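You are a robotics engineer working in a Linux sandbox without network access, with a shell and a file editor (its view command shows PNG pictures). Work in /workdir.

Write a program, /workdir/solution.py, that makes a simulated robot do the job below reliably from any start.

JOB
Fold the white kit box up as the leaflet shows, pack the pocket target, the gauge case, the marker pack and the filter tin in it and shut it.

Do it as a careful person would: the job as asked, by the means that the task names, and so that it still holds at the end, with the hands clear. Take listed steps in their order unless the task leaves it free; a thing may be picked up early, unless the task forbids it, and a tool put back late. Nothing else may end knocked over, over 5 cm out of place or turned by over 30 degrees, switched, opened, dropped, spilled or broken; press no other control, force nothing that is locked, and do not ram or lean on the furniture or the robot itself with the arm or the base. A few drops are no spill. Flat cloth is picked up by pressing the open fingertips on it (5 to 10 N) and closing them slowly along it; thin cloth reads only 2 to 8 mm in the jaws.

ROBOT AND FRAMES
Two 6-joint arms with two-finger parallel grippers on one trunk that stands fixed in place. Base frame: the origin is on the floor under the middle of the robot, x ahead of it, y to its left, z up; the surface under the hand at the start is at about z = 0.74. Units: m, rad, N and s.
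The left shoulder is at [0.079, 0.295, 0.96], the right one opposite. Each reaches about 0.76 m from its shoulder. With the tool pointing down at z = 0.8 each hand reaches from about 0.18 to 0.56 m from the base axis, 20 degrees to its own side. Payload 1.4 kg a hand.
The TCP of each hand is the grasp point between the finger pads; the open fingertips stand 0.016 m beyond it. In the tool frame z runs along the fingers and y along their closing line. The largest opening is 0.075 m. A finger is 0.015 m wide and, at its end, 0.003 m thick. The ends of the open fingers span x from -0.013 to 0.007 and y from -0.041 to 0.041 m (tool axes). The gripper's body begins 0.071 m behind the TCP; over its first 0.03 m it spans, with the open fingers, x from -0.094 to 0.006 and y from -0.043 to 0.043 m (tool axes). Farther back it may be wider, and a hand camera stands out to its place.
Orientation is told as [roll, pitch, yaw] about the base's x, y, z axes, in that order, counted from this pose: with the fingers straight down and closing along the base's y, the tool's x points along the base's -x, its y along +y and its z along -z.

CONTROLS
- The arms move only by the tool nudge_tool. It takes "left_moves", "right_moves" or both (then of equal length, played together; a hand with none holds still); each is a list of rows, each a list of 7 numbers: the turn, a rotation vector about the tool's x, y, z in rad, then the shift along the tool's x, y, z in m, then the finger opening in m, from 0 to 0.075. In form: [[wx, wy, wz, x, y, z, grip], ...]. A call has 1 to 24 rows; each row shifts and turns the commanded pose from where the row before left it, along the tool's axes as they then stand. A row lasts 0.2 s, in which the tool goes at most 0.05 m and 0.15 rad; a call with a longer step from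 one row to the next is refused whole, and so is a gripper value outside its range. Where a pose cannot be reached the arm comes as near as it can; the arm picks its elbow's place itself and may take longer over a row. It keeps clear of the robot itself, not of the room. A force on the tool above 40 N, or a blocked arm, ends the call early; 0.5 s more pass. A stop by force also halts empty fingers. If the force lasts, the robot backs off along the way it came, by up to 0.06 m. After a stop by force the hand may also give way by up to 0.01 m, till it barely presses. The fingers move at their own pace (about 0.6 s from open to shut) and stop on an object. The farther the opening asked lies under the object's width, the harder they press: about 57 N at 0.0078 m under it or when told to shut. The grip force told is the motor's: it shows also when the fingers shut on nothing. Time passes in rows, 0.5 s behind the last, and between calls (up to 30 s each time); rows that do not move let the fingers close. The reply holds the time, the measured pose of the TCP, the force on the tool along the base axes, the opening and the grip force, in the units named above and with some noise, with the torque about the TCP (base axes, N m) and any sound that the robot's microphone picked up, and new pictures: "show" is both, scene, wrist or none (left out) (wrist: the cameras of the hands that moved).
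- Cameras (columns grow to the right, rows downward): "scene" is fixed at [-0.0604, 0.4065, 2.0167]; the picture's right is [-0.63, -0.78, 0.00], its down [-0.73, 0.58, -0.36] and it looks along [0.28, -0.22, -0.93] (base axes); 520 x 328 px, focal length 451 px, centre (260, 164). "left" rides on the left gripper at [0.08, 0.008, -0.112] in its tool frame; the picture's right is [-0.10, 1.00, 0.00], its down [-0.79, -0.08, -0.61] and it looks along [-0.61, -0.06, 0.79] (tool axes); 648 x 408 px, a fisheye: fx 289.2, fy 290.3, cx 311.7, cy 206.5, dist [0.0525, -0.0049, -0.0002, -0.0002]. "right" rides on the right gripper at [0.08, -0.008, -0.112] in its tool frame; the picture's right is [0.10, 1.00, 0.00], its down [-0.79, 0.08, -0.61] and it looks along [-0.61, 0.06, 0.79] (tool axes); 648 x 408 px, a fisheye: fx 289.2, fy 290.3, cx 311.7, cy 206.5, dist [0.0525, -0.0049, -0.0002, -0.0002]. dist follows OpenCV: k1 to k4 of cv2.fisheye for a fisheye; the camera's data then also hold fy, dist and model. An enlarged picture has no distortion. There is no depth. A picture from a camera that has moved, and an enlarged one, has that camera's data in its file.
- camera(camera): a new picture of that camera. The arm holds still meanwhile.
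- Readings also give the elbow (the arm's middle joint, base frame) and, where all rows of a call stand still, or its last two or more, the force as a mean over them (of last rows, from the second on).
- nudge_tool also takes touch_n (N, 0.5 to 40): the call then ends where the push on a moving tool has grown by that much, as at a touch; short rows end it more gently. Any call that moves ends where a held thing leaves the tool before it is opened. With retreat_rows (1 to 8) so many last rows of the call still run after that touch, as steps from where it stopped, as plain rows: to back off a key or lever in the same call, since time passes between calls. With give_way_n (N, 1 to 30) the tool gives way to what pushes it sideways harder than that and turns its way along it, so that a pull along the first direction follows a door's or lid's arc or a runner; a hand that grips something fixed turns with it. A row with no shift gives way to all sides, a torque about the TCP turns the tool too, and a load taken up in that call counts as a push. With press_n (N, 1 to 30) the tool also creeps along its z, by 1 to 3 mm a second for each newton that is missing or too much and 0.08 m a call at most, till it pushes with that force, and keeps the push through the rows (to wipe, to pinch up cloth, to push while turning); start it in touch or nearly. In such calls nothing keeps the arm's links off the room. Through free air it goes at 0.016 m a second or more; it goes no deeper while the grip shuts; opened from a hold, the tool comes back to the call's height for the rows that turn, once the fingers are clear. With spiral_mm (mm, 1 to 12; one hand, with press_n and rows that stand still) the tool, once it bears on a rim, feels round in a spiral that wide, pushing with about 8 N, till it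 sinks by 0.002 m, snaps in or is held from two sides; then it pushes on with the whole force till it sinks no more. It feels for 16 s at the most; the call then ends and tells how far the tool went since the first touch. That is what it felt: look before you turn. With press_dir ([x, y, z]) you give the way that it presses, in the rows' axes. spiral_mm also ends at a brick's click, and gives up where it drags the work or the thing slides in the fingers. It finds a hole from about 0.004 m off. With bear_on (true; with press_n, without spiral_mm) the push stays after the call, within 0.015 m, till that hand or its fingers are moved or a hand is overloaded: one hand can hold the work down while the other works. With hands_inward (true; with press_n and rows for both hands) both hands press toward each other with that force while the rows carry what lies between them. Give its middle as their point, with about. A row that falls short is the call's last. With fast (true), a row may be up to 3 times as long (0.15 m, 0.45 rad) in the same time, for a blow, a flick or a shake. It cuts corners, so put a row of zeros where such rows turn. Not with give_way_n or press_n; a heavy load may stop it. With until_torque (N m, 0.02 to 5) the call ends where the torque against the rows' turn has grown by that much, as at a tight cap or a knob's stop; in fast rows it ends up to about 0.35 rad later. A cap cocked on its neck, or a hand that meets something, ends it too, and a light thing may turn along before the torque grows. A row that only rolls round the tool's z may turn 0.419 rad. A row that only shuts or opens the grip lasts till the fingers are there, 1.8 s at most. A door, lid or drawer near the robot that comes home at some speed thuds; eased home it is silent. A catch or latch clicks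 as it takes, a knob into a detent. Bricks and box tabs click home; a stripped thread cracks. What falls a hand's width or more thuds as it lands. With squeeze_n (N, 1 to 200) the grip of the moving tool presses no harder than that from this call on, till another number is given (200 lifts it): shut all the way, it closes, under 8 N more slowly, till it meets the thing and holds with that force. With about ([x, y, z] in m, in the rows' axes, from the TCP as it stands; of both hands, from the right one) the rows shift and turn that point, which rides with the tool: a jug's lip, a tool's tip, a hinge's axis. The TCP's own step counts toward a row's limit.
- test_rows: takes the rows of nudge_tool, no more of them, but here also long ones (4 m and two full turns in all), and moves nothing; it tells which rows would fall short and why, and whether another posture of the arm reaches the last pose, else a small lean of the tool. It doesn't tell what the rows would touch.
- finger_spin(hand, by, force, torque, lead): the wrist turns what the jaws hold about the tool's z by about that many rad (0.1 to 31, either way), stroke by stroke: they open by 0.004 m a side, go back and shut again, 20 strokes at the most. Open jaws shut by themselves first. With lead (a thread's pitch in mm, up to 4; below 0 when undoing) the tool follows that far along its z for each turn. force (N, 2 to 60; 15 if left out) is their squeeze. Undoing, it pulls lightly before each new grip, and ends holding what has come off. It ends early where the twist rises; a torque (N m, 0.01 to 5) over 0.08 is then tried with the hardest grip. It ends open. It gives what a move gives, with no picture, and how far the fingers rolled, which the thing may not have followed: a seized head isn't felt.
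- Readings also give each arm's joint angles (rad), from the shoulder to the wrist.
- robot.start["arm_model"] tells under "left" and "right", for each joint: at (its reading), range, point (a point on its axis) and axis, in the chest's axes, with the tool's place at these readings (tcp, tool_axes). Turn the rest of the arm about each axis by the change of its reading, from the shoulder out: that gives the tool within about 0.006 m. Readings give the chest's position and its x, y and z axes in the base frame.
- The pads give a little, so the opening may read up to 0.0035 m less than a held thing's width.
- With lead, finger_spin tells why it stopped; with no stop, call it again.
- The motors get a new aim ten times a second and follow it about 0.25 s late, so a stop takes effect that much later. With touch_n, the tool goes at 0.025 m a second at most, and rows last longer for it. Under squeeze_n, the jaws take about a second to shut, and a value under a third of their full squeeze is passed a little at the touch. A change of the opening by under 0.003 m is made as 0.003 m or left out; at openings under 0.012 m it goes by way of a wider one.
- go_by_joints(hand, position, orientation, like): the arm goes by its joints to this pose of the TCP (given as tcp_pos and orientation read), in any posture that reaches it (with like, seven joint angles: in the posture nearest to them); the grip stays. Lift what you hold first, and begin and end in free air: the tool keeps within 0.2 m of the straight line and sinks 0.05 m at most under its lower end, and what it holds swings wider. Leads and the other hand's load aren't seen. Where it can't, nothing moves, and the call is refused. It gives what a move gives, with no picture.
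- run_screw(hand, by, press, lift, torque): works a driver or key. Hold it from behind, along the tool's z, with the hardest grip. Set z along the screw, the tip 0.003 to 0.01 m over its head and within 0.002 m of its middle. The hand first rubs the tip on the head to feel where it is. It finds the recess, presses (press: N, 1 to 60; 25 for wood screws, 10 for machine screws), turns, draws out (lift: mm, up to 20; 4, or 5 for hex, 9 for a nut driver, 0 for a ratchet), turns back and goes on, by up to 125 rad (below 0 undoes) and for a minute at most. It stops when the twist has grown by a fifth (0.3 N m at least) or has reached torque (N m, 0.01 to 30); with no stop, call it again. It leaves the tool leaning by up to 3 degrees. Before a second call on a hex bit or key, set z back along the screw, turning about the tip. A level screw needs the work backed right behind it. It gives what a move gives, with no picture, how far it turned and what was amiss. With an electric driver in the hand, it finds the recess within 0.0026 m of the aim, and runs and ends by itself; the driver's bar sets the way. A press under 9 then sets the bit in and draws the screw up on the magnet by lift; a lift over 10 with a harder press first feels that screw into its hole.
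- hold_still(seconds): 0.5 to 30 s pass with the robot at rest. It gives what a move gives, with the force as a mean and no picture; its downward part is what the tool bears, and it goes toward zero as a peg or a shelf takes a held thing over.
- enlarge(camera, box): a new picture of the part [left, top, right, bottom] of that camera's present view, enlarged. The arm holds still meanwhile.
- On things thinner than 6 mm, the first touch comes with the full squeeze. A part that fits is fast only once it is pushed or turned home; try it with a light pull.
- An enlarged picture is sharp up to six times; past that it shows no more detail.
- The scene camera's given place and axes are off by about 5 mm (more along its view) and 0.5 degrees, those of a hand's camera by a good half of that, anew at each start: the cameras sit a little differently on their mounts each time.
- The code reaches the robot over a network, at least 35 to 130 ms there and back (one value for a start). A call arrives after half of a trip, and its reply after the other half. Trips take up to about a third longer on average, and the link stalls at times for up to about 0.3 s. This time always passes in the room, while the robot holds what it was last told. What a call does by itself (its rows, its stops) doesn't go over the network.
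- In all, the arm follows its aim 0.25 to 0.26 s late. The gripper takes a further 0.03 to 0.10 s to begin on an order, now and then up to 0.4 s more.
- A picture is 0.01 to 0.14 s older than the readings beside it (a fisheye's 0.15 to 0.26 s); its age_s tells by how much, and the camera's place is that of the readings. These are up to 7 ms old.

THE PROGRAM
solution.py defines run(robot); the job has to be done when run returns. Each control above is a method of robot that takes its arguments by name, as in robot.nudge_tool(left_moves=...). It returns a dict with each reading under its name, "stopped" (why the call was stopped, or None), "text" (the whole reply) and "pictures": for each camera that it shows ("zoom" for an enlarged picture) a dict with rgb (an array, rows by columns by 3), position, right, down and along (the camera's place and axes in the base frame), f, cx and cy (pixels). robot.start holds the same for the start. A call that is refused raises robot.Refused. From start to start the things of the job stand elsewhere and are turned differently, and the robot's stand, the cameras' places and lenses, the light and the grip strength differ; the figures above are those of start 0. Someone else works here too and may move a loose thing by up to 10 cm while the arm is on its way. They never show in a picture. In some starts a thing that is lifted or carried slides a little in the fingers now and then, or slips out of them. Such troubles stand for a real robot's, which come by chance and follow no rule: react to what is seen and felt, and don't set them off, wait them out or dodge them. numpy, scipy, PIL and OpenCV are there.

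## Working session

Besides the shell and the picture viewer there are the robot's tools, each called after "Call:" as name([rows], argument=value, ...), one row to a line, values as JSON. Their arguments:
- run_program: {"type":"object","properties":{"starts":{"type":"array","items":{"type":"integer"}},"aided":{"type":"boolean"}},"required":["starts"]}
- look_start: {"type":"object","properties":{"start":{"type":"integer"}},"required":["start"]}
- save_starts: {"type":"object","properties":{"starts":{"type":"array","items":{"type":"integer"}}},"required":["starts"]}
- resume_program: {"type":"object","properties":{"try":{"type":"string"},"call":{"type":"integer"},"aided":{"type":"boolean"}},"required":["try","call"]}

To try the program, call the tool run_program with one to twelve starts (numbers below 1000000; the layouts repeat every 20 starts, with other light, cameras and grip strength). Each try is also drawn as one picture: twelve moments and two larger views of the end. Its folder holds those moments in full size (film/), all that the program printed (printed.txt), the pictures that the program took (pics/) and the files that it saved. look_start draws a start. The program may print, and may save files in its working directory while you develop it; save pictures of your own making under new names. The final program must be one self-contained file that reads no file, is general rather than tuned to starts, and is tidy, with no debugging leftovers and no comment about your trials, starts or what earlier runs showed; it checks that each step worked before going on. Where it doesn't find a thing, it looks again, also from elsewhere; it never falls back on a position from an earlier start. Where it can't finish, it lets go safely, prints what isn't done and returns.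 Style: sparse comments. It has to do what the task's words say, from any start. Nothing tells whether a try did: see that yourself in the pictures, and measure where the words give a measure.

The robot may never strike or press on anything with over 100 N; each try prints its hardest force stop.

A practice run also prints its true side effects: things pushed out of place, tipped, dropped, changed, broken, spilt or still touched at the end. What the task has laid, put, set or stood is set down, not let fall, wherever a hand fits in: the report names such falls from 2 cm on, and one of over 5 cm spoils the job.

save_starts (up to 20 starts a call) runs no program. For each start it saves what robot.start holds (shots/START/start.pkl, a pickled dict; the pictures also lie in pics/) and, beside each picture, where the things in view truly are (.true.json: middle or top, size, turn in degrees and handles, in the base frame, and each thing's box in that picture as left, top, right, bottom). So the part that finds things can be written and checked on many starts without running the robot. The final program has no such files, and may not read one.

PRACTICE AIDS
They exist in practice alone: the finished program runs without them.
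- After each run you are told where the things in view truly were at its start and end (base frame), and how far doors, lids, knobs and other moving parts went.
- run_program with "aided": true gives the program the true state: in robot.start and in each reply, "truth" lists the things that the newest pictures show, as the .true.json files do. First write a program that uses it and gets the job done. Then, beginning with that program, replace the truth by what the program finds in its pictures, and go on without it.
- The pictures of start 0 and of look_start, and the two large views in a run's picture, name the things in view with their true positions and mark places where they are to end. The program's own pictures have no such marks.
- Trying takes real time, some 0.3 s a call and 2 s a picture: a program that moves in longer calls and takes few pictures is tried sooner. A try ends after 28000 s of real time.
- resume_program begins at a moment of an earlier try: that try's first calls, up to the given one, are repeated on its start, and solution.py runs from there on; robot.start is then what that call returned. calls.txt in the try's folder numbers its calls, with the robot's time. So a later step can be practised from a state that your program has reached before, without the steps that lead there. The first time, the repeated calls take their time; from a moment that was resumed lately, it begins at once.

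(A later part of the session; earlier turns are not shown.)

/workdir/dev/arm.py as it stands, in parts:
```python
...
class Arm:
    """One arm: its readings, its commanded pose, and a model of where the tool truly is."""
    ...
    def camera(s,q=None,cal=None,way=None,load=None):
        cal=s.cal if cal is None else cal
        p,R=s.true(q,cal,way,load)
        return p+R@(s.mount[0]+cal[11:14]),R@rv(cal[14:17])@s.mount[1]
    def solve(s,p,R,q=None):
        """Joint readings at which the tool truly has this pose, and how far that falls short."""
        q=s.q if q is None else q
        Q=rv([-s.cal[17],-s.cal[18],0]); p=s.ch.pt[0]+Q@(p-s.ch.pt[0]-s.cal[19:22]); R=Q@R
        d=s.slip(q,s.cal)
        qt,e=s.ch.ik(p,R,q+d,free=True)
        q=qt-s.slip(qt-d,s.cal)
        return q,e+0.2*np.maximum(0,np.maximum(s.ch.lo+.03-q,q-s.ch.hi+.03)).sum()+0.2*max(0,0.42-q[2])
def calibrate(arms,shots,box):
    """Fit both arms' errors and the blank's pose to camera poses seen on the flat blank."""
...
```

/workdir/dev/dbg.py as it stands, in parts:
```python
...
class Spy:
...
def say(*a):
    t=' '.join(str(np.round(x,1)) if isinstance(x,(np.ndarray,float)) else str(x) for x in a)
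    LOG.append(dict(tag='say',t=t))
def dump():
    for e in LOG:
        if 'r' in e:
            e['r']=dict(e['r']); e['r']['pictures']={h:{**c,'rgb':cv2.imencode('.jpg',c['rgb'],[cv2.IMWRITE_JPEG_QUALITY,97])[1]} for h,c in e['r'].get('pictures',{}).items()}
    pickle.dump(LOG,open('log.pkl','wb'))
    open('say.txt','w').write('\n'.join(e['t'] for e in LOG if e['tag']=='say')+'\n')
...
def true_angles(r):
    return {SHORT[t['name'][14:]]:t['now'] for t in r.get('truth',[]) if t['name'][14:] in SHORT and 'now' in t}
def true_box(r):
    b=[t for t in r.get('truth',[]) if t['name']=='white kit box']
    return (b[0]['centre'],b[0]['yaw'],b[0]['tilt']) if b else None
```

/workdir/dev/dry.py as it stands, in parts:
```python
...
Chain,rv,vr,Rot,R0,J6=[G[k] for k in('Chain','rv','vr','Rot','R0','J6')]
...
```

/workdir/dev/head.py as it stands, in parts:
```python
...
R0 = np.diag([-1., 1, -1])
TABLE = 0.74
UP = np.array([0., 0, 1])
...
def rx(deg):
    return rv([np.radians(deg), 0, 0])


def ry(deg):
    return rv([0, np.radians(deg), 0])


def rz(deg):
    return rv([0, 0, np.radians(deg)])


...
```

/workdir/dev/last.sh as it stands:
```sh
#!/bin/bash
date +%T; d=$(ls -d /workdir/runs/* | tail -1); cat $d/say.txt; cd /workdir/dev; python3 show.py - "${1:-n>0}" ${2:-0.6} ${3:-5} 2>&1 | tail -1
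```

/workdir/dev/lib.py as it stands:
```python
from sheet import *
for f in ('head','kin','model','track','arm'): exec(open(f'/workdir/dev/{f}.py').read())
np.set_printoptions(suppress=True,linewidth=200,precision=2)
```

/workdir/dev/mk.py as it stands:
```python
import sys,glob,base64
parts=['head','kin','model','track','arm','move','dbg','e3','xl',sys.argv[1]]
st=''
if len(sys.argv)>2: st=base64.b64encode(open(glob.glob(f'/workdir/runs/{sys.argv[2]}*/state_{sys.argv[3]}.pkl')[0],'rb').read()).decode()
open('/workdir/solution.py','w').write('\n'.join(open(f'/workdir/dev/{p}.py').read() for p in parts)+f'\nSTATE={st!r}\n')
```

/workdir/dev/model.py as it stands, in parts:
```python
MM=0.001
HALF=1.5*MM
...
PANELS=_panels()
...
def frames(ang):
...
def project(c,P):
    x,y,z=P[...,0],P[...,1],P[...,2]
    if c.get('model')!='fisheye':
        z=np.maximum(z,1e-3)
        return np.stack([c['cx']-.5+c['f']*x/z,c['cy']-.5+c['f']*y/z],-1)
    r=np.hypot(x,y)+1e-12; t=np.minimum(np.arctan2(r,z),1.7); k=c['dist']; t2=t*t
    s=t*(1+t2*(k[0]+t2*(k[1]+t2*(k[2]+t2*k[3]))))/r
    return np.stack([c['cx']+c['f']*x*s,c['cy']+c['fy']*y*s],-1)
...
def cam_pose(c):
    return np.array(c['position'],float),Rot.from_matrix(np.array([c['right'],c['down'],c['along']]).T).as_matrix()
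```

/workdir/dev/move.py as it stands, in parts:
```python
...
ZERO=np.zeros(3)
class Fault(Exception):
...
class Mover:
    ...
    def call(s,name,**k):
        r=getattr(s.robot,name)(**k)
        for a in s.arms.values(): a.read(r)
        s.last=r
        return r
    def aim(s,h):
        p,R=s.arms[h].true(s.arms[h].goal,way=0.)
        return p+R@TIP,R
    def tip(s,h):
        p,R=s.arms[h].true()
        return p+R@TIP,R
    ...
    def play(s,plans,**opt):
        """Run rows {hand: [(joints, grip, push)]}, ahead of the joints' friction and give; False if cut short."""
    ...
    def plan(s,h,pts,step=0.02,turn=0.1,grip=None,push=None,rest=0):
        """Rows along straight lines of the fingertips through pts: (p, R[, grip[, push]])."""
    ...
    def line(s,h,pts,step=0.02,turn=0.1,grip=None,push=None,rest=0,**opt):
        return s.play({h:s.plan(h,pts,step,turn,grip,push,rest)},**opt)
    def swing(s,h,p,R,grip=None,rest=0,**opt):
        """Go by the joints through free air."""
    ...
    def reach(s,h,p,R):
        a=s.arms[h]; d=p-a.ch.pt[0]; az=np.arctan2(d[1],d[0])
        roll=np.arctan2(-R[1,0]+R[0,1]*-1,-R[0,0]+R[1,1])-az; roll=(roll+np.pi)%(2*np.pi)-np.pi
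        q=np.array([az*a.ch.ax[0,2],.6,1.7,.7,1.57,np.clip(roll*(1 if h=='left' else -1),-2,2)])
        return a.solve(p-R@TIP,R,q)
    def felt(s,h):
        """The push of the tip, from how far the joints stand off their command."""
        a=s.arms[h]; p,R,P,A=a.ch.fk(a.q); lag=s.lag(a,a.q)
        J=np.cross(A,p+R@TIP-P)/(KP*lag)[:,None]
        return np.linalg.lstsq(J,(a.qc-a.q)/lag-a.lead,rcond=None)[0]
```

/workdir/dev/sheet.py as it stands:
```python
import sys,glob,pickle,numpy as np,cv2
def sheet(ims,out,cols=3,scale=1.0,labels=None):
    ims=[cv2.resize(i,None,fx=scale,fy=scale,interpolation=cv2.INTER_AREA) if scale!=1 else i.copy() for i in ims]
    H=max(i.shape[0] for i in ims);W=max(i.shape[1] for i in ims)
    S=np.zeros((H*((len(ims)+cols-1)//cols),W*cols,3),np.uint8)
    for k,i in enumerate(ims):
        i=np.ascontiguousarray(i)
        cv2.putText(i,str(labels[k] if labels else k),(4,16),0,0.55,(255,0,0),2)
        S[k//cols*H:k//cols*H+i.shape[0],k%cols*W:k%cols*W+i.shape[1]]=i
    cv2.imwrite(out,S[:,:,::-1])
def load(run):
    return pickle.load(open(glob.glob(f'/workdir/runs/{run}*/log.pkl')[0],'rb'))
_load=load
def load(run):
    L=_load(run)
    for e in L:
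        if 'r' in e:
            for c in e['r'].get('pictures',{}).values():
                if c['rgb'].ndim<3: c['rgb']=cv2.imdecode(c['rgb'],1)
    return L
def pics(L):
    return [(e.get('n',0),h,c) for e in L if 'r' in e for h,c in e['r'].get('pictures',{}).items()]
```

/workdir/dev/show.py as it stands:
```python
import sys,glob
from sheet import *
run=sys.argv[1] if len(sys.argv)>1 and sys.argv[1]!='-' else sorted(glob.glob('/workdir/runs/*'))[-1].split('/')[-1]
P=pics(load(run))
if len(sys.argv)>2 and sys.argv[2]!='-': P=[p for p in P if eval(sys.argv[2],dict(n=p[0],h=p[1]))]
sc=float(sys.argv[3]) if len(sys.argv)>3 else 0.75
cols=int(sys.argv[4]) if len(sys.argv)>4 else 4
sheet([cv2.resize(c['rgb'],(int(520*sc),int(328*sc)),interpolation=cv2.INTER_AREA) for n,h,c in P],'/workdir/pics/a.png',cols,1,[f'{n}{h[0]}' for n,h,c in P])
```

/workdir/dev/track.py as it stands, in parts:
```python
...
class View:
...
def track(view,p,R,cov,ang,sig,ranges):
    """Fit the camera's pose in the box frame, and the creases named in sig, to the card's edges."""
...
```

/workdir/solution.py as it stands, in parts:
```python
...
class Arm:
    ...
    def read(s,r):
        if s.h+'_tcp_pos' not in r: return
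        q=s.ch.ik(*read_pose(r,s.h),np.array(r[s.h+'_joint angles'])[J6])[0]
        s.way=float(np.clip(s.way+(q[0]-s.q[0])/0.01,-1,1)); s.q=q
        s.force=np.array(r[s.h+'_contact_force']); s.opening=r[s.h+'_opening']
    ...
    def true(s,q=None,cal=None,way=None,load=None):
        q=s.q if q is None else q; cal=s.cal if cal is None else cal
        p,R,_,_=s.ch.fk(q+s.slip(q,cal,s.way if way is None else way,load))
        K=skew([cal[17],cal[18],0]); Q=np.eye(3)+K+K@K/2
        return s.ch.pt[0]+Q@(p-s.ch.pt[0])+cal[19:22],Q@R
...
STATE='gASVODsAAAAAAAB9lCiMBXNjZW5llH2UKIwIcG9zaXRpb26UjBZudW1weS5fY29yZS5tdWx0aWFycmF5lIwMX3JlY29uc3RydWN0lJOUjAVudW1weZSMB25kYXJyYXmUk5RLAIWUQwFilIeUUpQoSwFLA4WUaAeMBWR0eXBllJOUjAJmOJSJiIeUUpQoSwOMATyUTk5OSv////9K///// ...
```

Call:
resume_program(try="017_start12", call=37, aided=true)

```text
start 12: the program ran to its end; ended at 102 s after 14 calls; force stops 0; side effects: kit box is still touched; picture: runs/018_start12/film.png
truly, at the start (base frame, m): white kit box middle [0.35, 0.171, 0.741], turned 173.0 degrees; pocket target middle [0.293, -0.234, 0.752], turned -90.0 degrees; white kit box inside top [0.35, 0.169, 0.743], turned 173.0 degrees; gauge case middle [0.293, -0.31, 0.754], turned -90.0 degrees; marker pack middle [0.397, -0.234, 0.753], turned -90.0 degrees; filter tin middle [0.397, -0.31, 0.753], turned -90.0 degrees; white kit box right back ear middle [0.222, 0.075, 0.741], turned to 0.0 degrees (shut 90.0, open 0.0); white kit box back wall middle [0.337, 0.061, 0.741], turned to -0.0 degrees (shut 90.0, open 0.0); white kit box right lid wing middle [0.219, -0.035, 0.741], turned to 0.0 degrees (shut 90.0, open 0.0); white kit box lid middle [0.325, -0.044, 0.741], turned to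 0.0 degrees (shut 90.0, open 0.0); kit goods tray middle [0.345, -0.272, 0.746], turned -90.0 degrees; white kit box lid flap middle [0.313, -0.144, 0.741], turned to 0.0 degrees (shut 90.0, open 0.0); white kit box right side middle [0.235, 0.184, 0.741], turned to 0.0 degrees (shut 90.0, open 0.0); white kit box left back ear middle [0.452, 0.048, 0.741], turned to 0.0 degrees (shut 90.0, open 0.0); white kit box left lid wing middle [0.429, -0.06, 0.741], turned to 0.0 degrees (shut 90.0, open 0.0); white kit box left side middle [0.465, 0.157, 0.741], turned to 0.0 degrees (shut 90.0, open 0.0)
truly, at the end (base frame, m): white kit box middle [0.349, 0.171, 0.741], turned 173.0 degrees; pocket target middle [0.293, -0.234, 0.752], turned -90.0 degrees; white kit box inside top [0.349, 0.169, 0.743], turned 173.0 degrees; gauge case middle [0.293, -0.31, 0.754], turned -90.0 degrees; marker pack middle [0.397, -0.234, 0.753], turned -90.0 degrees; filter tin middle [0.397, -0.31, 0.753], turned -90.0 degrees; white kit box left side middle [0.464, 0.158, 0.745], turned to 8.2 degrees (shut 90.0, open 0.0); white kit box back wall middle [0.337, 0.061, 0.741], turned to 0.1 degrees (shut 90.0, open 0.0); white kit box right side middle [0.235, 0.184, 0.742], turned to 0.1 degrees (shut 90.0, open 0.0); white kit box left back ear middle [0.451, 0.048, 0.745], turned to 0.1 degrees (shut 90.0, open 0.0); white kit box right back ear middle [0.222, 0.075, 0.742], turned to 0.1 degrees (shut 90.0, open 0.0); white kit box left front ear middle [0.477, 0.269, 0.745], turned to -0.0 degrees (shut 90.0, open 0.0); white kit box front wall middle [0.362, 0.281, 0.742], turned to -0.0 degrees (shut 90.0, open 0.0); white kit box lid middle [0.325, -0.044, 0.742], turned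 to -0.1 degrees (shut 90.0, open 0.0); kit box leaflet middle [0.643, 0.075, 0.873], turned -82.0 degrees; white kit box wall top middle [0.365, 0.308, 0.742], turned to -0.0 degrees (shut 90.0, open 0.0)
truly, parts that move: white kit box right back ear turns from 90 (shut) to 0 (open) degrees: 0 at the start, 0 to 0.1 on the way, 0.1 at the end; white kit box back wall turns from 90 (shut) to 0 (open) degrees: -0 at the start, -0 to 0.1 on the way, 0.1 at the end; white kit box right lid wing turns from 90 (shut) to 0 (open) degrees: 0 at the start, 0 to 0 on the way, 0 at the end; white kit box lid turns from 90 (shut) to 0 (open) degrees: 0 at the start, -0.1 to 0 on the way, -0.1 at the end; white kit box lid flap turns from 90 (shut) to 0 (open) degrees: 0 at the start, 0 to 0 on the way, 0 at the end; white kit box right side turns from 90 (shut) to 0 (open) degrees: 0 at the start, 0 to 0.1 on the way, 0.1 at the end; white kit box left back ear turns from 90 (shut) to 0 (open) degrees: 0 at the start, 0 to 0.1 on the way, 0.1 at the end; white kit box left lid wing turns from 90 (shut) to 0 (open) degrees: 0 at the start, 0 to 0 on the way, 0 at the end
```

```bash
cd /workdir/dev; ./last.sh "n>0" 1 2
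```

```text
00:45:44
in tip [-134.2    0.3    5.3] aim [-137.    0.    1.] F [-5.  0.  1.] felt [ 7.3 -0.2  1. ] sideL=13.8  
10 tip [-134.2    0.3    5.7] aim [-137.   -0.    2.] F [-11.   1.  -1.] felt [ 7.4 -0.2  1. ] sideL=13.9  
20 tip [-1.333e+02  1.000e-01  7.700e+00] aim [-135.   -0.   10.] F [-7.  0. -1.] felt [ 7.6 -0.1  1.6] sideL=16.5  
30 tip [-131.4    0.2   14.2] aim [-132.    0.   17.] F [-11.  -0.  -2.] felt [ 7.8 -0.1  1.5] sideL=24.2  
40 tip [-129.2    0.5   19.3] aim [-127.    0.   23.] F [-12.   1.  -1.] felt [ 8.1 -0.1  1.9] sideL=31.0  
off tip [-152.3    2.3   21.2] aim [-150.   -0.   22.] F [ 6. -1.  0.] felt [ 0.5 -0.7 -2.3] sideL=11.6  
in tip [-115.5   -4.5   10. ] aim [-130.   -0.   12.] F [-6.  1. -1.] felt [-0.   0.6  1.6] sideL=8.2  
30 tip [-74.1  -8.1  20.3] aim [-131.   -0.   15.] F [ 4. -1.  1.] felt [ 1.1 -0.2 -2.1] sideL=8.2  
40 tip [-65.   -8.7  17.8] aim [-127.    0.   22.] F [-2. -0. -1.] felt [ 0.8 -0.3 -1.6] sideL=8.2  
50 tip [-58.9  -9.1  26.6] aim [-121.   -0.   27.] F [-4.  0. -0.] felt [ 0.7 -0.2 -1.7] sideL=8.2  
60 tip [-51.5  -9.6  32.1] aim [-114.   -0.   32.] F [-6.  1. -2.] felt [ 0.2  0.1 -0.6] sideL=8.2  
70 tip [-44.8  -9.8  35.6] aim [-107.   -0.   35.] F [-4.  0. -1.] felt [ 0.5 -0.  -1.3] sideL=8.2  
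off tip [-1.45e+02  1.00e-01  2.15e+01] aim [-150.   -0.   22.] F [ 6. -1.  0.] felt [-0.3 -0.3 -2.9] sideL=8.2  
Traceback (most recent call last):
  File "solution.py", line 436, in run
    main(s)
    ~~~~^^^
  File "solution.py", line 475, in main
    s.line('left',[P(-150,80,be)])
    ~~~~~~^^^^^^^^^^^^^^^^^^^^^^^^
  File "solution.py", line 338, in line
    return s.play({h:s.plan(h,pts,step,turn,grip,push,rest)},**opt)
                     ~~~~~~^^^^^^^^^^^^^^^^^^^^^^^^^^^^^^^^
  File "solution.py", line 334, in plan
    if e>0.002: raise Fault(f'the {h} hand cannot reach {np.round(pts[-1][0],3)} ({e:.3f})')
                ^^^^^^^^^^^^^^^^^^^^^^^^^^^^^^^^^^^^^^^^^^^^^^^^^^^^^^^^^^^^^^^^^^^^^^^^^^^^
<run_path>.Fault: the left hand cannot reach [0.474 0.15  0.825] (0.002)

ValueError: max() iterable argument is empty
```

```bash
cd /workdir/dev; cat > /tmp/a.py <<'E'
from lib import *
L=load('017')
st=L[0]['r']; print(np.array(st['arm_model']['left']['range']).round(2).tolist())
for e in L:
    if e.get('n') in (23,24,25,30,34,36): print(e['n'],e['r']['left_joint angles'],np.degrees(e['r']['left_orientation']))
a=Arm(pickle.load(open('/workdir/shots/12/start.pkl','rb')),'left')
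TIP=np.array([0,0,.0143])
for z in (.74,.78,.82,.9,.98):
  row=[]
  for be in (-45,-30,-15,0,10,20,30):
    best=[]
    for spin in (90,0):
      ok=[r for r in np.arange(.1,.72,.005) if a.solve(np.array([.06+r,.3,z])-ry(be)@rz(spin)@R0@TIP,ry(be)@rz(spin)@R0,np.array([0,.6,1.7,.7,1.57,spin/57.3]))[1]<.001]
      best.append((round(min(ok),2),round(max(ok),2)) if ok else None)
    row.append(f'{be}:'+str([tuple(map(float,b)) if b else None for b in best][0]))
  print(z,*row)
E
./py /tmp/a.py
```

```text
[[-2.58, 3.02], [-1.54, 2.06], [0.0, 0.0], [0.03, 3.05], [-1.54, 1.54], [0.03, 3.11], [-2.06, 2.06]]
23 [0.422, 1.145, 0.0, 0.96, 1.262, 1.539, -1.309] [-13.01   1.66 -99.18]
24 [0.426, 1.101, 0.0, 1.042, 1.23, 1.531, -1.302] [-13.41   1.32 -98.89]
25 [0.426, 1.101, 0.0, 1.042, 1.23, 1.531, -1.302] [-13.41   1.32 -98.89]
30 [0.426, 1.086, 0.0, 1.044, 1.243, 1.531, -1.302] [-13.29   1.32 -98.89]
34 [0.426, 1.03, 0.0, 1.112, 1.21, 1.529, -1.302] [-12.09   0.92 -98.78]
36 [0.428, 0.969, 0.0, 1.201, 1.147, 1.529, -1.302] [-10.2    0.4  -98.89]
0.74 -45:(0.28, 0.71) -30:(0.24, 0.66) -15:(0.17, 0.6) 0:(0.1, 0.53) 10:(0.1, 0.49) 20:(0.1, 0.44) 30:(0.1, 0.38)
0.78 -45:(0.29, 0.71) -30:(0.22, 0.66) -15:(0.14, 0.59) 0:(0.1, 0.53) 10:(0.1, 0.48) 20:(0.1, 0.42) 30:(0.1, 0.36)
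0.82 -45:(0.28, 0.71) -30:(0.18, 0.65) -15:(0.1, 0.59) 0:(0.1, 0.52) 10:(0.1, 0.47) 20:(0.1, 0.4) 30:(0.1, 0.33)
0.9 -45:(0.12, 0.7) -30:(0.1, 0.63) -15:(0.1, 0.56) 0:(0.1, 0.48) 10:(0.1, 0.41) 20:(0.1, 0.32) 30:(0.1, 0.23)
0.98 -45:(0.14, 0.67) -30:(0.12, 0.6) -15:(0.1, 0.52) 0:(0.13, 0.4) 10:None 20:None 30:None
```

View /workdir/pics/leaf.png

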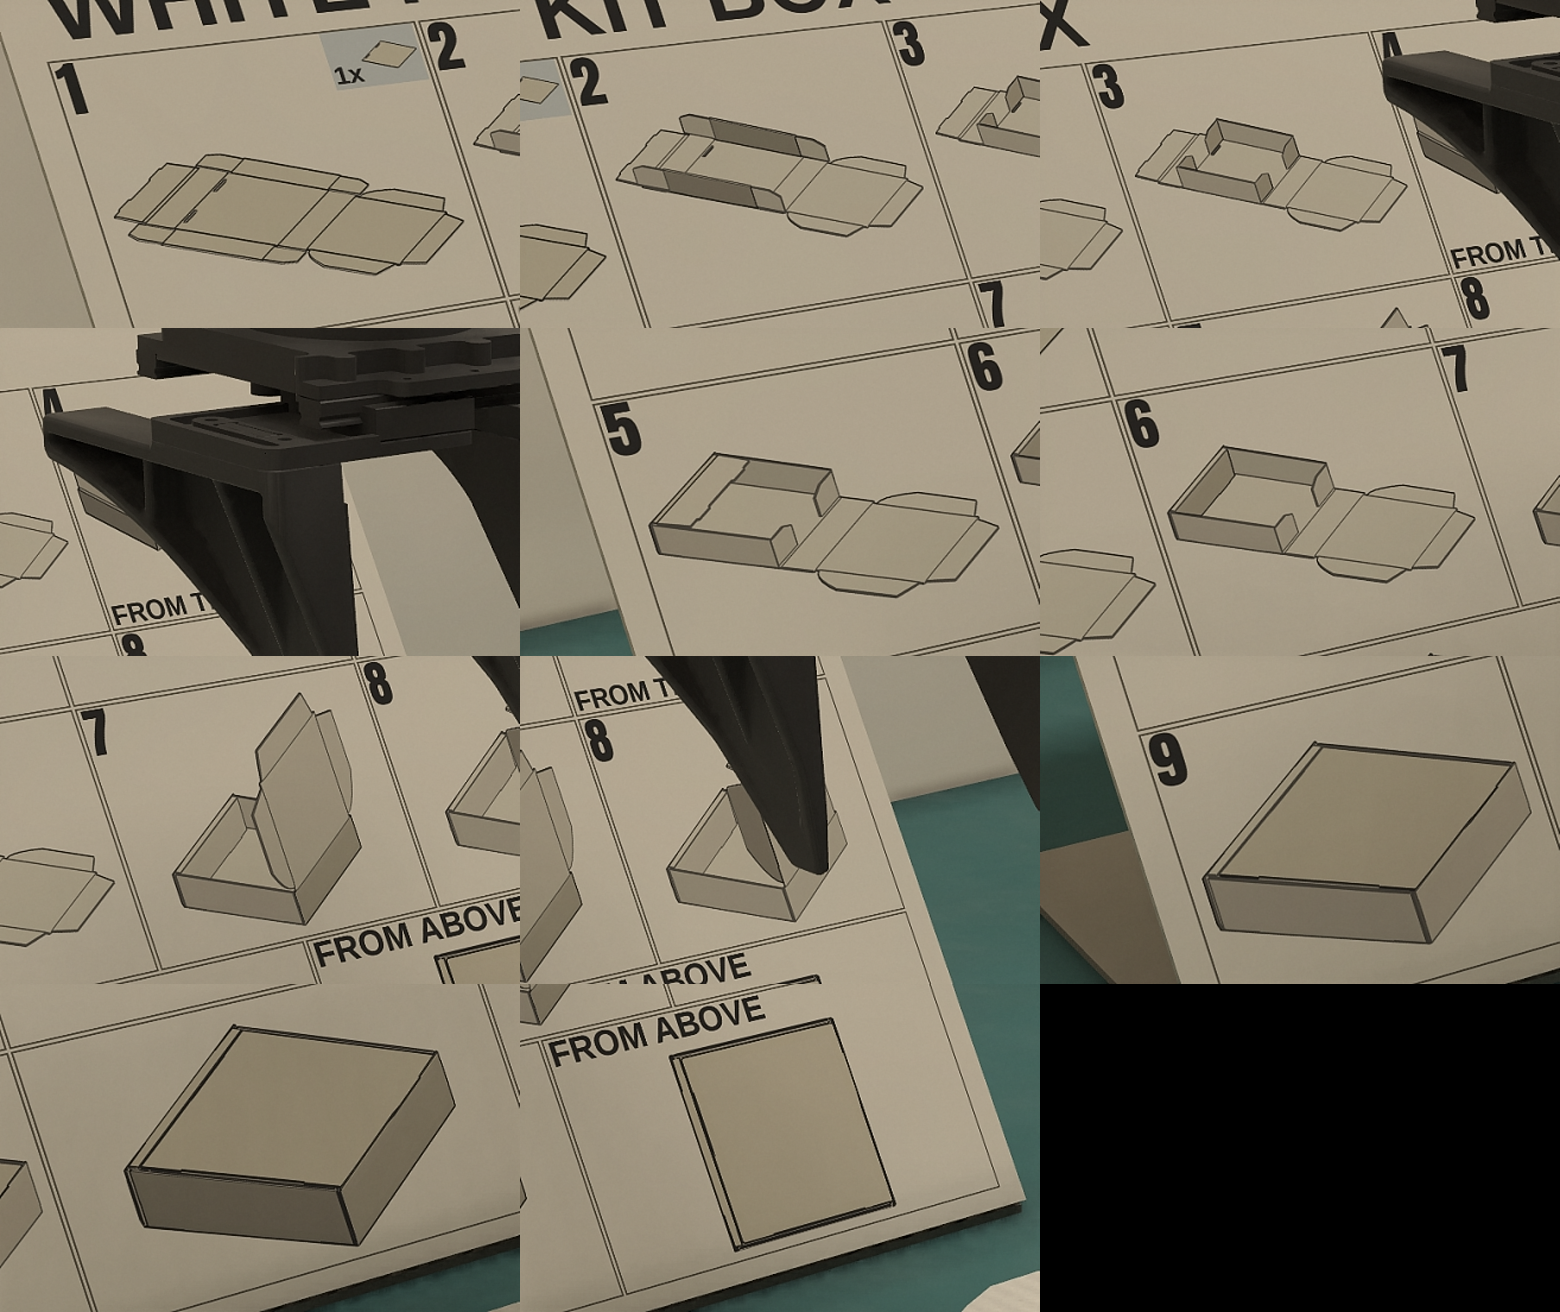

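```bash
cd /workdir/dev; cat > job.py <<'E'
def unit(v): return np.asarray(v,float)/np.linalg.norm(v)
def tool(z,cam):
    """Tool axes with the fingers along z and the camera's side toward cam."""
    z=unit(z); x=unit(cam-z*(z@cam))
    return np.array([x,np.cross(z,x),z]).T
class Job(Mover):
    def RB(s): return rv([0,0,s.box[2]])
    def W(s,X,Y,Z=0.): return np.r_[s.box[:2],TABLE]+s.RB()@np.array([X,Y,Z])*MM
    def B(s,p): return s.RB().T@(p-np.r_[s.box[:2],TABLE])/MM
    def D(s,X,Y,Z=0.): return s.RB()@np.array([X,Y,Z],float)
    def crease(s,name,at):
        """The point of a crease beside the blank's point `at`, its axis, and the flap's flat and inward directions."""
        par,pt,ax,_=PANELS[name]; R,t=frames(s.ang)[par]; ax=np.r_[ax,0.]; pt=np.r_[pt,0.]
        o=pt+ax*((np.r_[at,0.]-pt)@ax); Rb=s.RB()
        return s.W(0,0,1.5)+Rb@(t+R@o*MM),Rb@R@ax,Rb@R@np.cross(UP,ax),Rb@R@UP
    def upright(s,h,pts,spin=0.,least=0.):
        """The steepest tool, leaning toward its own arm, that reaches all these points."""
        d=np.mean(pts,0)-s.arms[h].ch.pt[0]
        for tilt in np.arange(least,56,5.):
            R=rz(np.degrees(np.arctan2(d[1],d[0])))@ry(-tilt)@rz(spin)@R0
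            if all(s.reach(h,p+.03*unit(d*[1,1,0])+UP*.03,R)[1]<.001 for p in pts): return R
        raise Fault(f'the {h} hand cannot reach {np.round(pts[0],3)}')
    def rise(s,h,z=.11):
        p,R=s.tip(h)[0],s.aim(h)[1]; a=s.arms[h]
        if np.any(a.push): s.line(h,[(p,R,a.grip,UP*min(0,a.push[2])/2)])
        back=-R[:,2]/max(.5,-R[2,2])*max(0,TABLE+z-p[2])
        s.line(h,[(p+UP*.012,R),(p+back+UP*.012,R)],step=.03)
    def press(s,h,p,R,force):
        s.swing(h,p+UP*.05,R,grip=0)
        p=p+UP*.006*np.sqrt(1-R[2,2]**2)
        s.line(h,[(p+UP*.004,R),(p,R,0,-UP*3),(p,R,0,force)],step=.015)
    def park(s,h):
        s.swing(h,np.r_[.28,-.2,.9] if h=='right' else np.r_[.3,.42,.9],R0)
    def drag(s,goal,spots,force=7.):
        """Slide the blank under both hands' fingertips."""
        start=s.box.copy(); n=int(max(np.linalg.norm((goal-start)[:2])/.05,abs(goal[2]-start[2])/.2))+1
        def at(f,h):
            b=start+f*(goal-start)
            return np.r_[b[:2],TABLE]+rv([0,0,b[2]])@spots[h]
        spots={h:np.r_[v,3.]*MM for h,v in spots.items()}; R={}; lead={}
        for h in spots:
            R[h]=s.upright(h,[at(0,h),at(1,h)]); s.press(h,at(0,h),R[h],-UP*force)
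            spots[h]=s.B(s.tip(h)[0])*MM; lead[h]=np.zeros(3)
        for f in list(np.arange(1,n+1)/n)+[1,1,1]:
            s.play({h:s.plan(h,[(at(f,h),R[h],0,lead[h]-UP*force)],step=.008) for h in spots})
            err={h:(at(f,h)-s.tip(h)[0])*[1,1,0] for h in spots}
            say('drag',f,*[x for h in spots for x in (err[h]/MM,lead[h])],bx(s))
            if f==1 and max(map(np.linalg.norm,err.values()))<.004: break
            for h in spots: lead[h]=lead[h]+150*err[h]
        for h in spots: s.rise(h,.06)
    def scoop(s,h,name,at,cam,moment,push,lean=10.,opening=.05,upto=60):
        """Lift a flat flap by friction on its edge, then get behind it and push it up."""
        o,ax,out,up=s.crease(name,at); r=(s.W(*at,1.5)-o)@out
        R=tool(-UP*np.cos(np.radians(lean))-out*np.sin(np.radians(lean)),cam); side=R[:,1]*np.sign(R[:,1]@out)*opening/2
        def arc(deg): return out*np.cos(np.radians(deg))+up*np.sin(np.radians(deg))
        def finger(): 
            p,Rt=s.tip(h); return p+Rt[:,1]*np.sign(Rt[:,1]@out)*s.arms[h].opening/2
        def go(p,F=ZERO): return p-side,R,opening,F
        edge=o+out*r-UP*HALF
        s.swing(h,edge+out*.008+UP*.035-side,R,grip=opening)
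        s.line(h,[go(edge+out*.008+UP*.003),go(edge+out*.007,-UP*3),go(edge,-UP*3-out*push)],step=.008); stf(s,h,'in',s.RB().T@out)
        p0=finger(); th=0.
        for _ in range(12):
            t=th+9; F=-arc(th)*push+arc(th+90)*moment/r*min(1,t/19)
            s.line(h,[go(p0+r*(arc(t)-out),F)],step=.003)
            d=finger()-p0+out*r; th=np.degrees(np.arctan2(d@up,d@out)); stf(s,h,f'{th:.0f} {np.hypot(d@up,d@out)/MM:.0f}',s.RB().T@out)
            if np.hypot(d@up,d@out)<r-.01: raise Fault('slipped')
            if th>33: break
        rest=th-19; s.line(h,[go(p0+r*(arc(rest)-out),-arc(rest)*push/2),go(p0+r*(arc(rest)-out)+out*.012),go(edge+out*.008+UP*.004)],step=.005); stf(s,h,'back',s.RB().T@out)
        low=(r*np.sin(np.radians(rest))-.004)*-R[:,2]/-R[2,2]; th=rest
        for _ in range(12):
            t=th+14; F=-arc(th)*push*np.clip((50-th)/50,0,1)+arc(th+90)*moment/r*min(1,(t-rest)/19)
            s.line(h,[go(p0+r*(arc(t)-out)-low,F)],step=.004)
            d=finger()+low-p0+out*r; th=np.degrees(np.arctan2(d@up,d@out)); stf(s,h,f'{th:.0f} {np.hypot(d@up,d@out)/MM:.0f}',s.RB().T@out)
            if th>upto: break
        s.line(h,[go(p0+r*(arc(th-19)-out)-low+out*.008)],step=.008); stf(s,h,'off',s.RB().T@out)
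        s.ang[name]=th-19
    def jaws(s,name,at,cam,deg,r):
        o,ax,out,up=s.crease(name,at); d=out*np.cos(np.radians(deg))+up*np.sin(np.radians(deg))
        return o+d*r,tool(-d,cam)
    def bend(s,h,name,at,cam,r,first,last,spring=19):
        """Pinch a raised flap from above its edge and turn it about its crease."""
        P=lambda deg,g,F=ZERO,more=0:(*s.jaws(name,at,cam,deg,r+more),g,F)
        s.line(h,[P(first,.075,more=.03),P(first,.075)]); stf(s,h,'at')
        s.line(h,[P(first,0)],grip=0,rest=2); stf(s,h,'shut'); say(s.arms[h].opening/MM,bx(s))
        s.line(h,[P(t,0,-UP*2) for t in np.linspace(first,last,5)[1:]],step=.006,turn=.06); stf(s,h,'bent'); say(bx(s))
        s.line(h,[P(last-spring,0)],turn=.06); stf(s,h,'back')
        s.ang[name]=last-spring
E
cat > e3.py <<'E'
def ang(s): return ' '.join(f'{k}={v:.1f}' for k,v in true_angles(s.last).items() if abs(v-s.shown.get(k,0))>.7 and not s.shown.__setitem__(k,v))
def bx(s):
    b=true_box(s.last); return '' if b is None else f'box {b[0]} {b[1]} {b[2]}'
def stf(s,h,tag='',w=None):
    t,R=s.tip(h); c,Rc=s.aim(h); a=s.arms[h]; o=oc=np.zeros(3)
    if w is not None: sg=np.sign((s.RB()@w)@R[:,1]); o=R[:,1]*sg*a.opening/2; oc=Rc[:,1]*sg*a.opening/2
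    I=lambda v:'['+' '.join(f'{x:.0f}' for x in v)+']'
    say(tag,'tip',I(s.B(t+o)),'aim',I(s.B(c+oc)),'F',I(s.RB().T@s.felt(h)),'rot',I(np.degrees(s.RB().T@vr(R@Rc.T))),ang(s),(s.last['stopped'] or '')[:60],'SHORT'*('out of reach' in s.last['text']))
class Exp(Job):
    def shot(s,h,wide):
        a=s.arms[h]; c=s.last['pictures'][h]; pc,Rc=a.camera(); Rb=s.RB(); b=np.r_[s.box[:2],TABLE+HALF]
        f=track(View(c),Rb.T@(pc-b),Rb.T@Rc,np.diag([.02**2]*3+[.06**2]*3),{},{},(40,40,25,15,8,4,3) if wide else (15,8,4,3))
        if f is None or f['good']<80: say('no fit'); return
        s.shots.append((h,a.q,a.way,a.load(a.q),f['p'],f['R'],np.linalg.inv(np.linalg.cholesky(f['cov']+np.diag([.0005**2]*3+[.0015**2]*3)))))
        s.box,_=calibrate(s.arms,s.shots,s.box)
    def calib(s):
        b=true_box(s.robot.start); s.box=np.r_[b[0][:2],np.radians(b[1]%360)]; s.shots=[]; b0=s.box.copy(); s.ang={}; s.shown={}
        for h,other in (('left','right'),('right','left')):
            a=s.arms[h]; o=s.arms[other]
            s.swing(other,np.r_[.3,o.ch.pt[0,1]*1.4,.95],R0)
            for k,(X,Y,Z,pit,rol,spin) in enumerate([(0,-30,130,0,0,0),(60,-60,60,0,0,-80),(-60,-20,60,-20,0,-70),(60,-100,70,0,20,80),(-40,-110,60,-15,-20,70),(0,60,70,-30,0,0),(-40,-120,60,-10,15,0)]):
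                if h=='right': Y+=170+max(0,s.box[1]-.17)*800
                p=s.W(X,Y,Z); d=p-a.ch.pt[0]
                R=rz(np.degrees(np.arctan2(d[1],d[0])))@ry(pit)@rx(rol)@rz(spin)@R0
                if s.reach(h,p,R)[1]>.002: say('skip',h,k); continue
                s.swing(h,p,R,grip=.075*(k%2==0),rest=1,show='wrist'); s.shot(h,k<2)
            p,R=s.tip(h); s.line(h,[(p+UP*.08,R)])
        s.boff=s.box-b0; say('boff',s.boff*1e3)
    def look(s):
        b=true_box(s.last)
        if b: s.box=np.r_[b[0][:2],np.radians(b[1]%360)]+s.boff
        s.ang.update(true_angles(s.last))
    def peek(s,size=0.2,at=(0,0,30)):
        c=s.scene; pc,Rc=cam_pose(c); d=Rc.T@(s.W(*at)-pc); u,v=project(c,d); w=size*c['f']/d[2]
        r=s.call('enlarge',camera='scene',box=[int(max(0,u-w)),int(max(0,v-w*.63)),int(min(520,u+w)),int(min(328,v+w*.63))])
    def save(s,name):
        d={k:v for k,v in s.__dict__.items() if k not in('robot','last','arms')}
        d['arms']={h:{k:v for k,v in a.__dict__.items() if k!='ch'} for h,a in s.arms.items()}
        d['chs']={h:a.ch.__dict__ for h,a in s.arms.items()}; d['n']=s.robot.n
        pickle.dump(d,open(f'state_{name}.pkl','wb')); say('saved',name,'at call',s.robot.n)
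def run(robot):
    import base64,traceback
    np.set_printoptions(suppress=True)
    spy=Spy(robot)
    if STATE:
        d=pickle.loads(base64.b64decode(STATE)); s=Exp.__new__(Exp); s.robot=spy; s.last=robot.start; spy.n=d.pop('n'); arms=d.pop('arms'); chs=d.pop('chs'); s.__dict__.update(d); s.arms={}
        for h in arms:
            a=s.arms[h]=Arm.__new__(Arm); a.__dict__.update(arms[h]); a.ch=Chain.__new__(Chain); a.ch.__dict__.update(chs[h])
    else:
        s=Exp(spy); s.scene={k:v for k,v in robot.start['pictures']['scene'].items() if k!='rgb'}
    try:
        if not STATE: s.calib(); s.save('cal')
        main(s)
    except Exception: say(traceback.format_exc()[-500:])
    dump()
E
sed -i "s/'move','dbg','e3','xl'/'move','job','dbg','e3'/" mk.py
cat > y1.py <<'E'
def main(s):
    s.drag(np.r_[.35,.25,np.pi]+s.boff,{'left':(0,-40),'right':(0,230)}); s.look(); say(bx(s)); s.save('drag')
    for name,sg in (('sideR',1),('sideL',-1)):
        s.park('left')
        p=s.W(0,30,3); s.press('right',p,s.upright('right',[p],least=30),s.D(sg*4,0,-20)); s.look(); say(bx(s))
        s.scoop('left',name,(sg*139,-20),s.D(0,-1),.3,12)
        s.rise('right'); s.park('right'); s.look(); say(bx(s))
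        s.bend('left',name,(0,-20),s.D(0,-1),.025,80,108)
        s.line('left',[(*s.aim('left'),.04)],grip=.04,rest=1); s.rise('left'); s.look(); say(s.ang[name]); s.save(name)
E
python3 mk.py y1; python3 dry.py 12
```

```text
Traceback (most recent call last):
  File "/workdir/solution.py", line 529, in run
    if not STATE: s.calib(); s.save('cal')
                  ~~~~~~~^^
  File "/workdir/solution.py", line 494, in calib
    b=true_box(s.robot.start); s.box=np.r_[b[0][:2],np.radians(b[1]%360)]; s.shots=[]; b0=s.box.copy(); s.ang={}; s.shown={}
                                           ~^^^
TypeError: 'NoneType' object is not subscriptable
```

Call:
run_program(starts=[12], aided=true)

```text
start 12: the program ran to its end; ended at 60 s after 20 calls; force stops 0; side effects: kit box is still touched; picture: runs/019_start12/film.png
truly, at the start (base frame, m): white kit box middle [0.35, 0.171, 0.741], turned 173.0 degrees; pocket target middle [0.293, -0.234, 0.752], turned -90.0 degrees; white kit box inside top [0.35, 0.169, 0.743], turned 173.0 degrees; gauge case middle [0.293, -0.31, 0.754], turned -90.0 degrees; marker pack middle [0.397, -0.234, 0.753], turned -90.0 degrees; filter tin middle [0.397, -0.31, 0.753], turned -90.0 degrees; white kit box right back ear middle [0.222, 0.075, 0.741], turned to 0.0 degrees (shut 90.0, open 0.0); white kit box back wall middle [0.337, 0.061, 0.741], turned to -0.0 degrees (shut 90.0, open 0.0); white kit box right lid wing middle [0.219, -0.035, 0.741], turned to 0.0 degrees (shut 90.0, open 0.0); white kit box lid middle [0.325, -0.044, 0.741], turned to 0.0 degrees (shut 90.0, open 0.0); kit goods tray middle [0.345, -0.272, 0.746], turned -90.0 degrees; white kit box lid flap middle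 [0.313, -0.144, 0.741], turned to 0.0 degrees (shut 90.0, open 0.0); white kit box right side middle [0.235, 0.184, 0.741], turned to 0.0 degrees (shut 90.0, open 0.0); white kit box left back ear middle [0.452, 0.048, 0.741], turned to 0.0 degrees (shut 90.0, open 0.0); white kit box left lid wing middle [0.429, -0.06, 0.741], turned to 0.0 degrees (shut 90.0, open 0.0); white kit box left side middle [0.465, 0.157, 0.741], turned to 0.0 degrees (shut 90.0, open 0.0)
truly, at the end (base frame, m): white kit box middle [0.35, 0.171, 0.741], turned 173.0 degrees; pocket target middle [0.293, -0.234, 0.752], turned -90.0 degrees; white kit box inside top [0.35, 0.169, 0.743], turned 173.0 degrees; gauge case middle [0.293, -0.31, 0.754], turned -90.0 degrees; marker pack middle [0.397, -0.234, 0.753], turned -90.0 degrees; filter tin middle [0.397, -0.31, 0.753], turned -90.0 degrees; white kit box lid middle [0.325, -0.044, 0.741], turned to -0.0 degrees (shut 90.0, open 0.0); white kit box front wall middle [0.363, 0.281, 0.741], turned to 0.0 degrees (shut 90.0, open 0.0); white kit box wall top middle [0.366, 0.308, 0.742], turned to -0.0 degrees (shut 90.0, open 0.0); white kit box lid flap middle [0.313, -0.144, 0.741], turned to -0.0 degrees (shut 90.0, open 0.0); white kit box right side middle [0.235, 0.184, 0.741], turned to 0.0 degrees (shut 90.0, open 0.0); white kit box left lid wing middle [0.429, -0.06, 0.741], turned to 0.0 degrees (shut 90.0, open 0.0); white kit box right lid wing middle [0.219, -0.035, 0.741], turned to 0.0 degrees (shut 90.0, open 0.0); white kit box inner wall middle [0.369, 0.335, 0.742], turned to -0.0 degrees (shut 90.0, open 0.0); white kit box left side middle [0.465, 0.157, 0.741], turned to 0.0 degrees (shut 90.0, open 0.0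); white kit box right front ear middle [0.248, 0.296, 0.742], turned to 0.0 degrees (shut 90.0, open 0.0)
truly, parts that move: white kit box right back ear turns from 90 (shut) to 0 (open) degrees: 0 at the start, 0 to 0 on the way, 0 at the end; white kit box back wall turns from 90 (shut) to 0 (open) degrees: -0 at the start, -0 to -0 on the way, 0 at the end; white kit box right lid wing turns from 90 (shut) to 0 (open) degrees: 0 at the start, 0 to 0 on the way, 0 at the end; white kit box lid turns from 90 (shut) to 0 (open) degrees: 0 at the start, 0 to 0 on the way, -0 at the end; white kit box lid flap turns from 90 (shut) to 0 (open) degrees: 0 at the start, 0 to 0 on the way, -0 at the end; white kit box right side turns from 90 (shut) to 0 (open) degrees: 0 at the start, 0 to 0 on the way, 0 at the end; white kit box left back ear turns from 90 (shut) to 0 (open) degrees: 0 at the start, 0 to 0 on the way, 0 at the end; white kit box left lid wing turns from 90 (shut) to 0 (open) degrees: 0 at the start, 0 to 0 on the way, 0 at the end
solution.py:388: RuntimeWarning: invalid value encountered in sqrt
  p=p+UP*.006*np.sqrt(1-R[2,2]**2)
```

```bash
cd /workdir/dev; ./last.sh "n>20" 1 2
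```

```text
00:53:42
skip right 6
boff [-0.7 -4.5 -4.9]
saved cal at call 17
^^^^^^^^^
  File "solution.py", line 338, in line
    return s.play({h:s.plan(h,pts,step,turn,grip,push,rest)},**opt)
                     ~~~~~~^^^^^^^^^^^^^^^^^^^^^^^^^^^^^^^^
  File "solution.py", line 329, in plan
    n=int(max(np.linalg.norm(w[0]-cur[0])/step,np.linalg.norm(vr(w[1]@cur[1].T))/turn,np.linalg.norm(F-F0)/4)-1e-6)+1
      ~~~^^^^^^^^^^^^^^^^^^^^^^^^^^^^^^^^^^^^^^^^^^^^^^^^^^^^^^^^^^^^^^^^^^^^^^^^^^^^^^^^^^^^^^^^^^^^^^^^^^^^^^^^^^
ValueError: cannot convert float NaN to integer

ValueError: max() iterable argument is empty
```

```bash
cd /workdir/dev; sed -i 's/np.sqrt(1-R\[2,2\]\*\*2)/np.hypot(*R[:2,2])/' job.py; cat > dry.py <<'E'
import sys,os,pickle,numpy as np,runpy,json,glob
os.chdir('/tmp')
G={}; exec(compile(open('/workdir/solution.py').read(),'solution.py','exec'),G)
n=int(sys.argv[1])%20 if len(sys.argv)>1 else 12
start=pickle.load(open(f'/workdir/shots/{n}/start.pkl','rb'))
class Mock:
    class Refused(Exception):pass
    def __init__(s): s.start=start
    def __getattr__(s,n): return lambda **k:dict(stopped=None,text='every row is in reach',pictures=start['pictures'])
orig=G['Mover'].play
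def play(s,plans,**k):
    r=orig(s,plans,**k)
    for a in s.arms.values(): a.q=a.goal.copy(); a.opening=max(a.grip,.002); a.force=np.zeros(3)
    return r
G['Mover'].play=play
G['Exp'].look=lambda s,*a,**k:None
def calib(s):
    b=[t for f in glob.glob(f'/workdir/shots/{n}/pics/*.true.json') for t in json.load(open(f)) if t['name']=='white kit box'][0]
    s.box=np.r_[b['centre'][:2],np.radians(b['yaw']%360)]; s.ang={}; s.shown={}; s.boff=np.zeros(3)
G['Exp'].calib=calib
G['run'](Mock())
t=open('/tmp/say.txt').read()
print(t[-600:] if 'Error' in t or 'Fault' in t else 'dry ok')
E
python3 mk.py y1 019 cal; python3 dry.py 12
```

```text
dry ok
```

Call:
resume_program(try="019_start12", call=17, aided=true)

```text
start 12: the program ran to its end; ended at 175 s after 92 calls; force stops 0; side effects: none; picture: runs/020_start12/film.png
truly, at the start (base frame, m): white kit box middle [0.35, 0.171, 0.741], turned 173.0 degrees; pocket target middle [0.293, -0.234, 0.752], turned -90.0 degrees; white kit box inside top [0.35, 0.169, 0.743], turned 173.0 degrees; gauge case middle [0.293, -0.31, 0.754], turned -90.0 degrees; marker pack middle [0.397, -0.234, 0.753], turned -90.0 degrees; filter tin middle [0.397, -0.31, 0.753], turned -90.0 degrees; white kit box right back ear middle [0.222, 0.075, 0.741], turned to 0.0 degrees (shut 90.0, open 0.0); white kit box back wall middle [0.337, 0.061, 0.741], turned to -0.0 degrees (shut 90.0, open 0.0); white kit box right lid wing middle [0.219, -0.035, 0.741], turned to 0.0 degrees (shut 90.0, open 0.0); white kit box lid middle [0.325, -0.044, 0.741], turned to 0.0 degrees (shut 90.0, open 0.0); kit goods tray middle [0.345, -0.272, 0.746], turned -90.0 degrees; white kit box lid flap middle [0.313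, -0.144, 0.741], turned to 0.0 degrees (shut 90.0, open 0.0); white kit box right side middle [0.235, 0.184, 0.741], turned to 0.0 degrees (shut 90.0, open 0.0); white kit box left back ear middle [0.452, 0.048, 0.741], turned to 0.0 degrees (shut 90.0, open 0.0); white kit box left lid wing middle [0.429, -0.06, 0.741], turned to 0.0 degrees (shut 90.0, open 0.0); white kit box left side middle [0.465, 0.157, 0.741], turned to 0.0 degrees (shut 90.0, open 0.0)
truly, at the end (base frame, m): white kit box middle [0.295, 0.193, 0.742], turned -177.0 degrees; pocket target middle [0.293, -0.234, 0.752], turned -90.0 degrees; white kit box inside top [0.295, 0.191, 0.743], turned -177.0 degrees; gauge case middle [0.293, -0.31, 0.754], turned -90.0 degrees; marker pack middle [0.397, -0.234, 0.753], turned -90.0 degrees; filter tin middle [0.397, -0.31, 0.753], turned -90.0 degrees; white kit box lid flap middle [0.31, -0.124, 0.742], turned to 0.7 degrees (shut 90.0, open 0.0); white kit box front wall middle [0.289, 0.303, 0.742], turned to -0.0 degrees (shut 90.0, open 0.0); kit goods tray middle [0.345, -0.272, 0.746], turned -90.0 degrees; white kit box wall top middle [0.288, 0.331, 0.742], turned to 0.1 degrees (shut 90.0, open 0.0); white kit box right side middle [0.179, 0.187, 0.742], turned to 0.1 degrees (shut 90.0, open 0.0); white kit box left side middle [0.41, 0.199, 0.742], turned to -0.1 degrees (shut 90.0, open 0.0); white kit box back wall middle [0.3, 0.082, 0.742], turned to -0.0 degrees (shut 90.0, open 0.0); white kit box inner wall middle [0.286, 0.358, 0.742], turned to 0.0 degrees (shut 90.0, open 0.0); white kit box right front ear middle [0.174, 0.299, 0.742], turned to 0.1 degrees (shut 90.0, open 0.0); white kit box left front ear middle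 [0.404, 0.311, 0.742], turned to 0.2 degrees (shut 90.0, open 0.0)
truly, parts that move: white kit box right back ear turns from 90 (shut) to 0 (open) degrees: 0 at the start, 0 to 0.1 on the way, 0.1 at the end; white kit box back wall turns from 90 (shut) to 0 (open) degrees: -0 at the start, -0.2 to 0.2 on the way, -0 at the end; white kit box right lid wing turns from 90 (shut) to 0 (open) degrees: 0 at the start, 0 to 0.5 on the way, 0.5 at the end; white kit box lid turns from 90 (shut) to 0 (open) degrees: 0 at the start, -0.2 to 0.1 on the way, 0 at the end; white kit box lid flap turns from 90 (shut) to 0 (open) degrees: 0 at the start, 0 to 0.8 on the way, 0.7 at the end; white kit box right side turns from 90 (shut) to 0 (open) degrees: 0 at the start, 0 to 0.1 on the way, 0.1 at the end; white kit box left back ear turns from 90 (shut) to 0 (open) degrees: 0 at the start, 0 to 0.3 on the way, 0.3 at the end; white kit box left lid wing turns from 90 (shut) to 0 (open) degrees: 0 at the start, 0 to 0.5 on the way, 0.5 at the end
```

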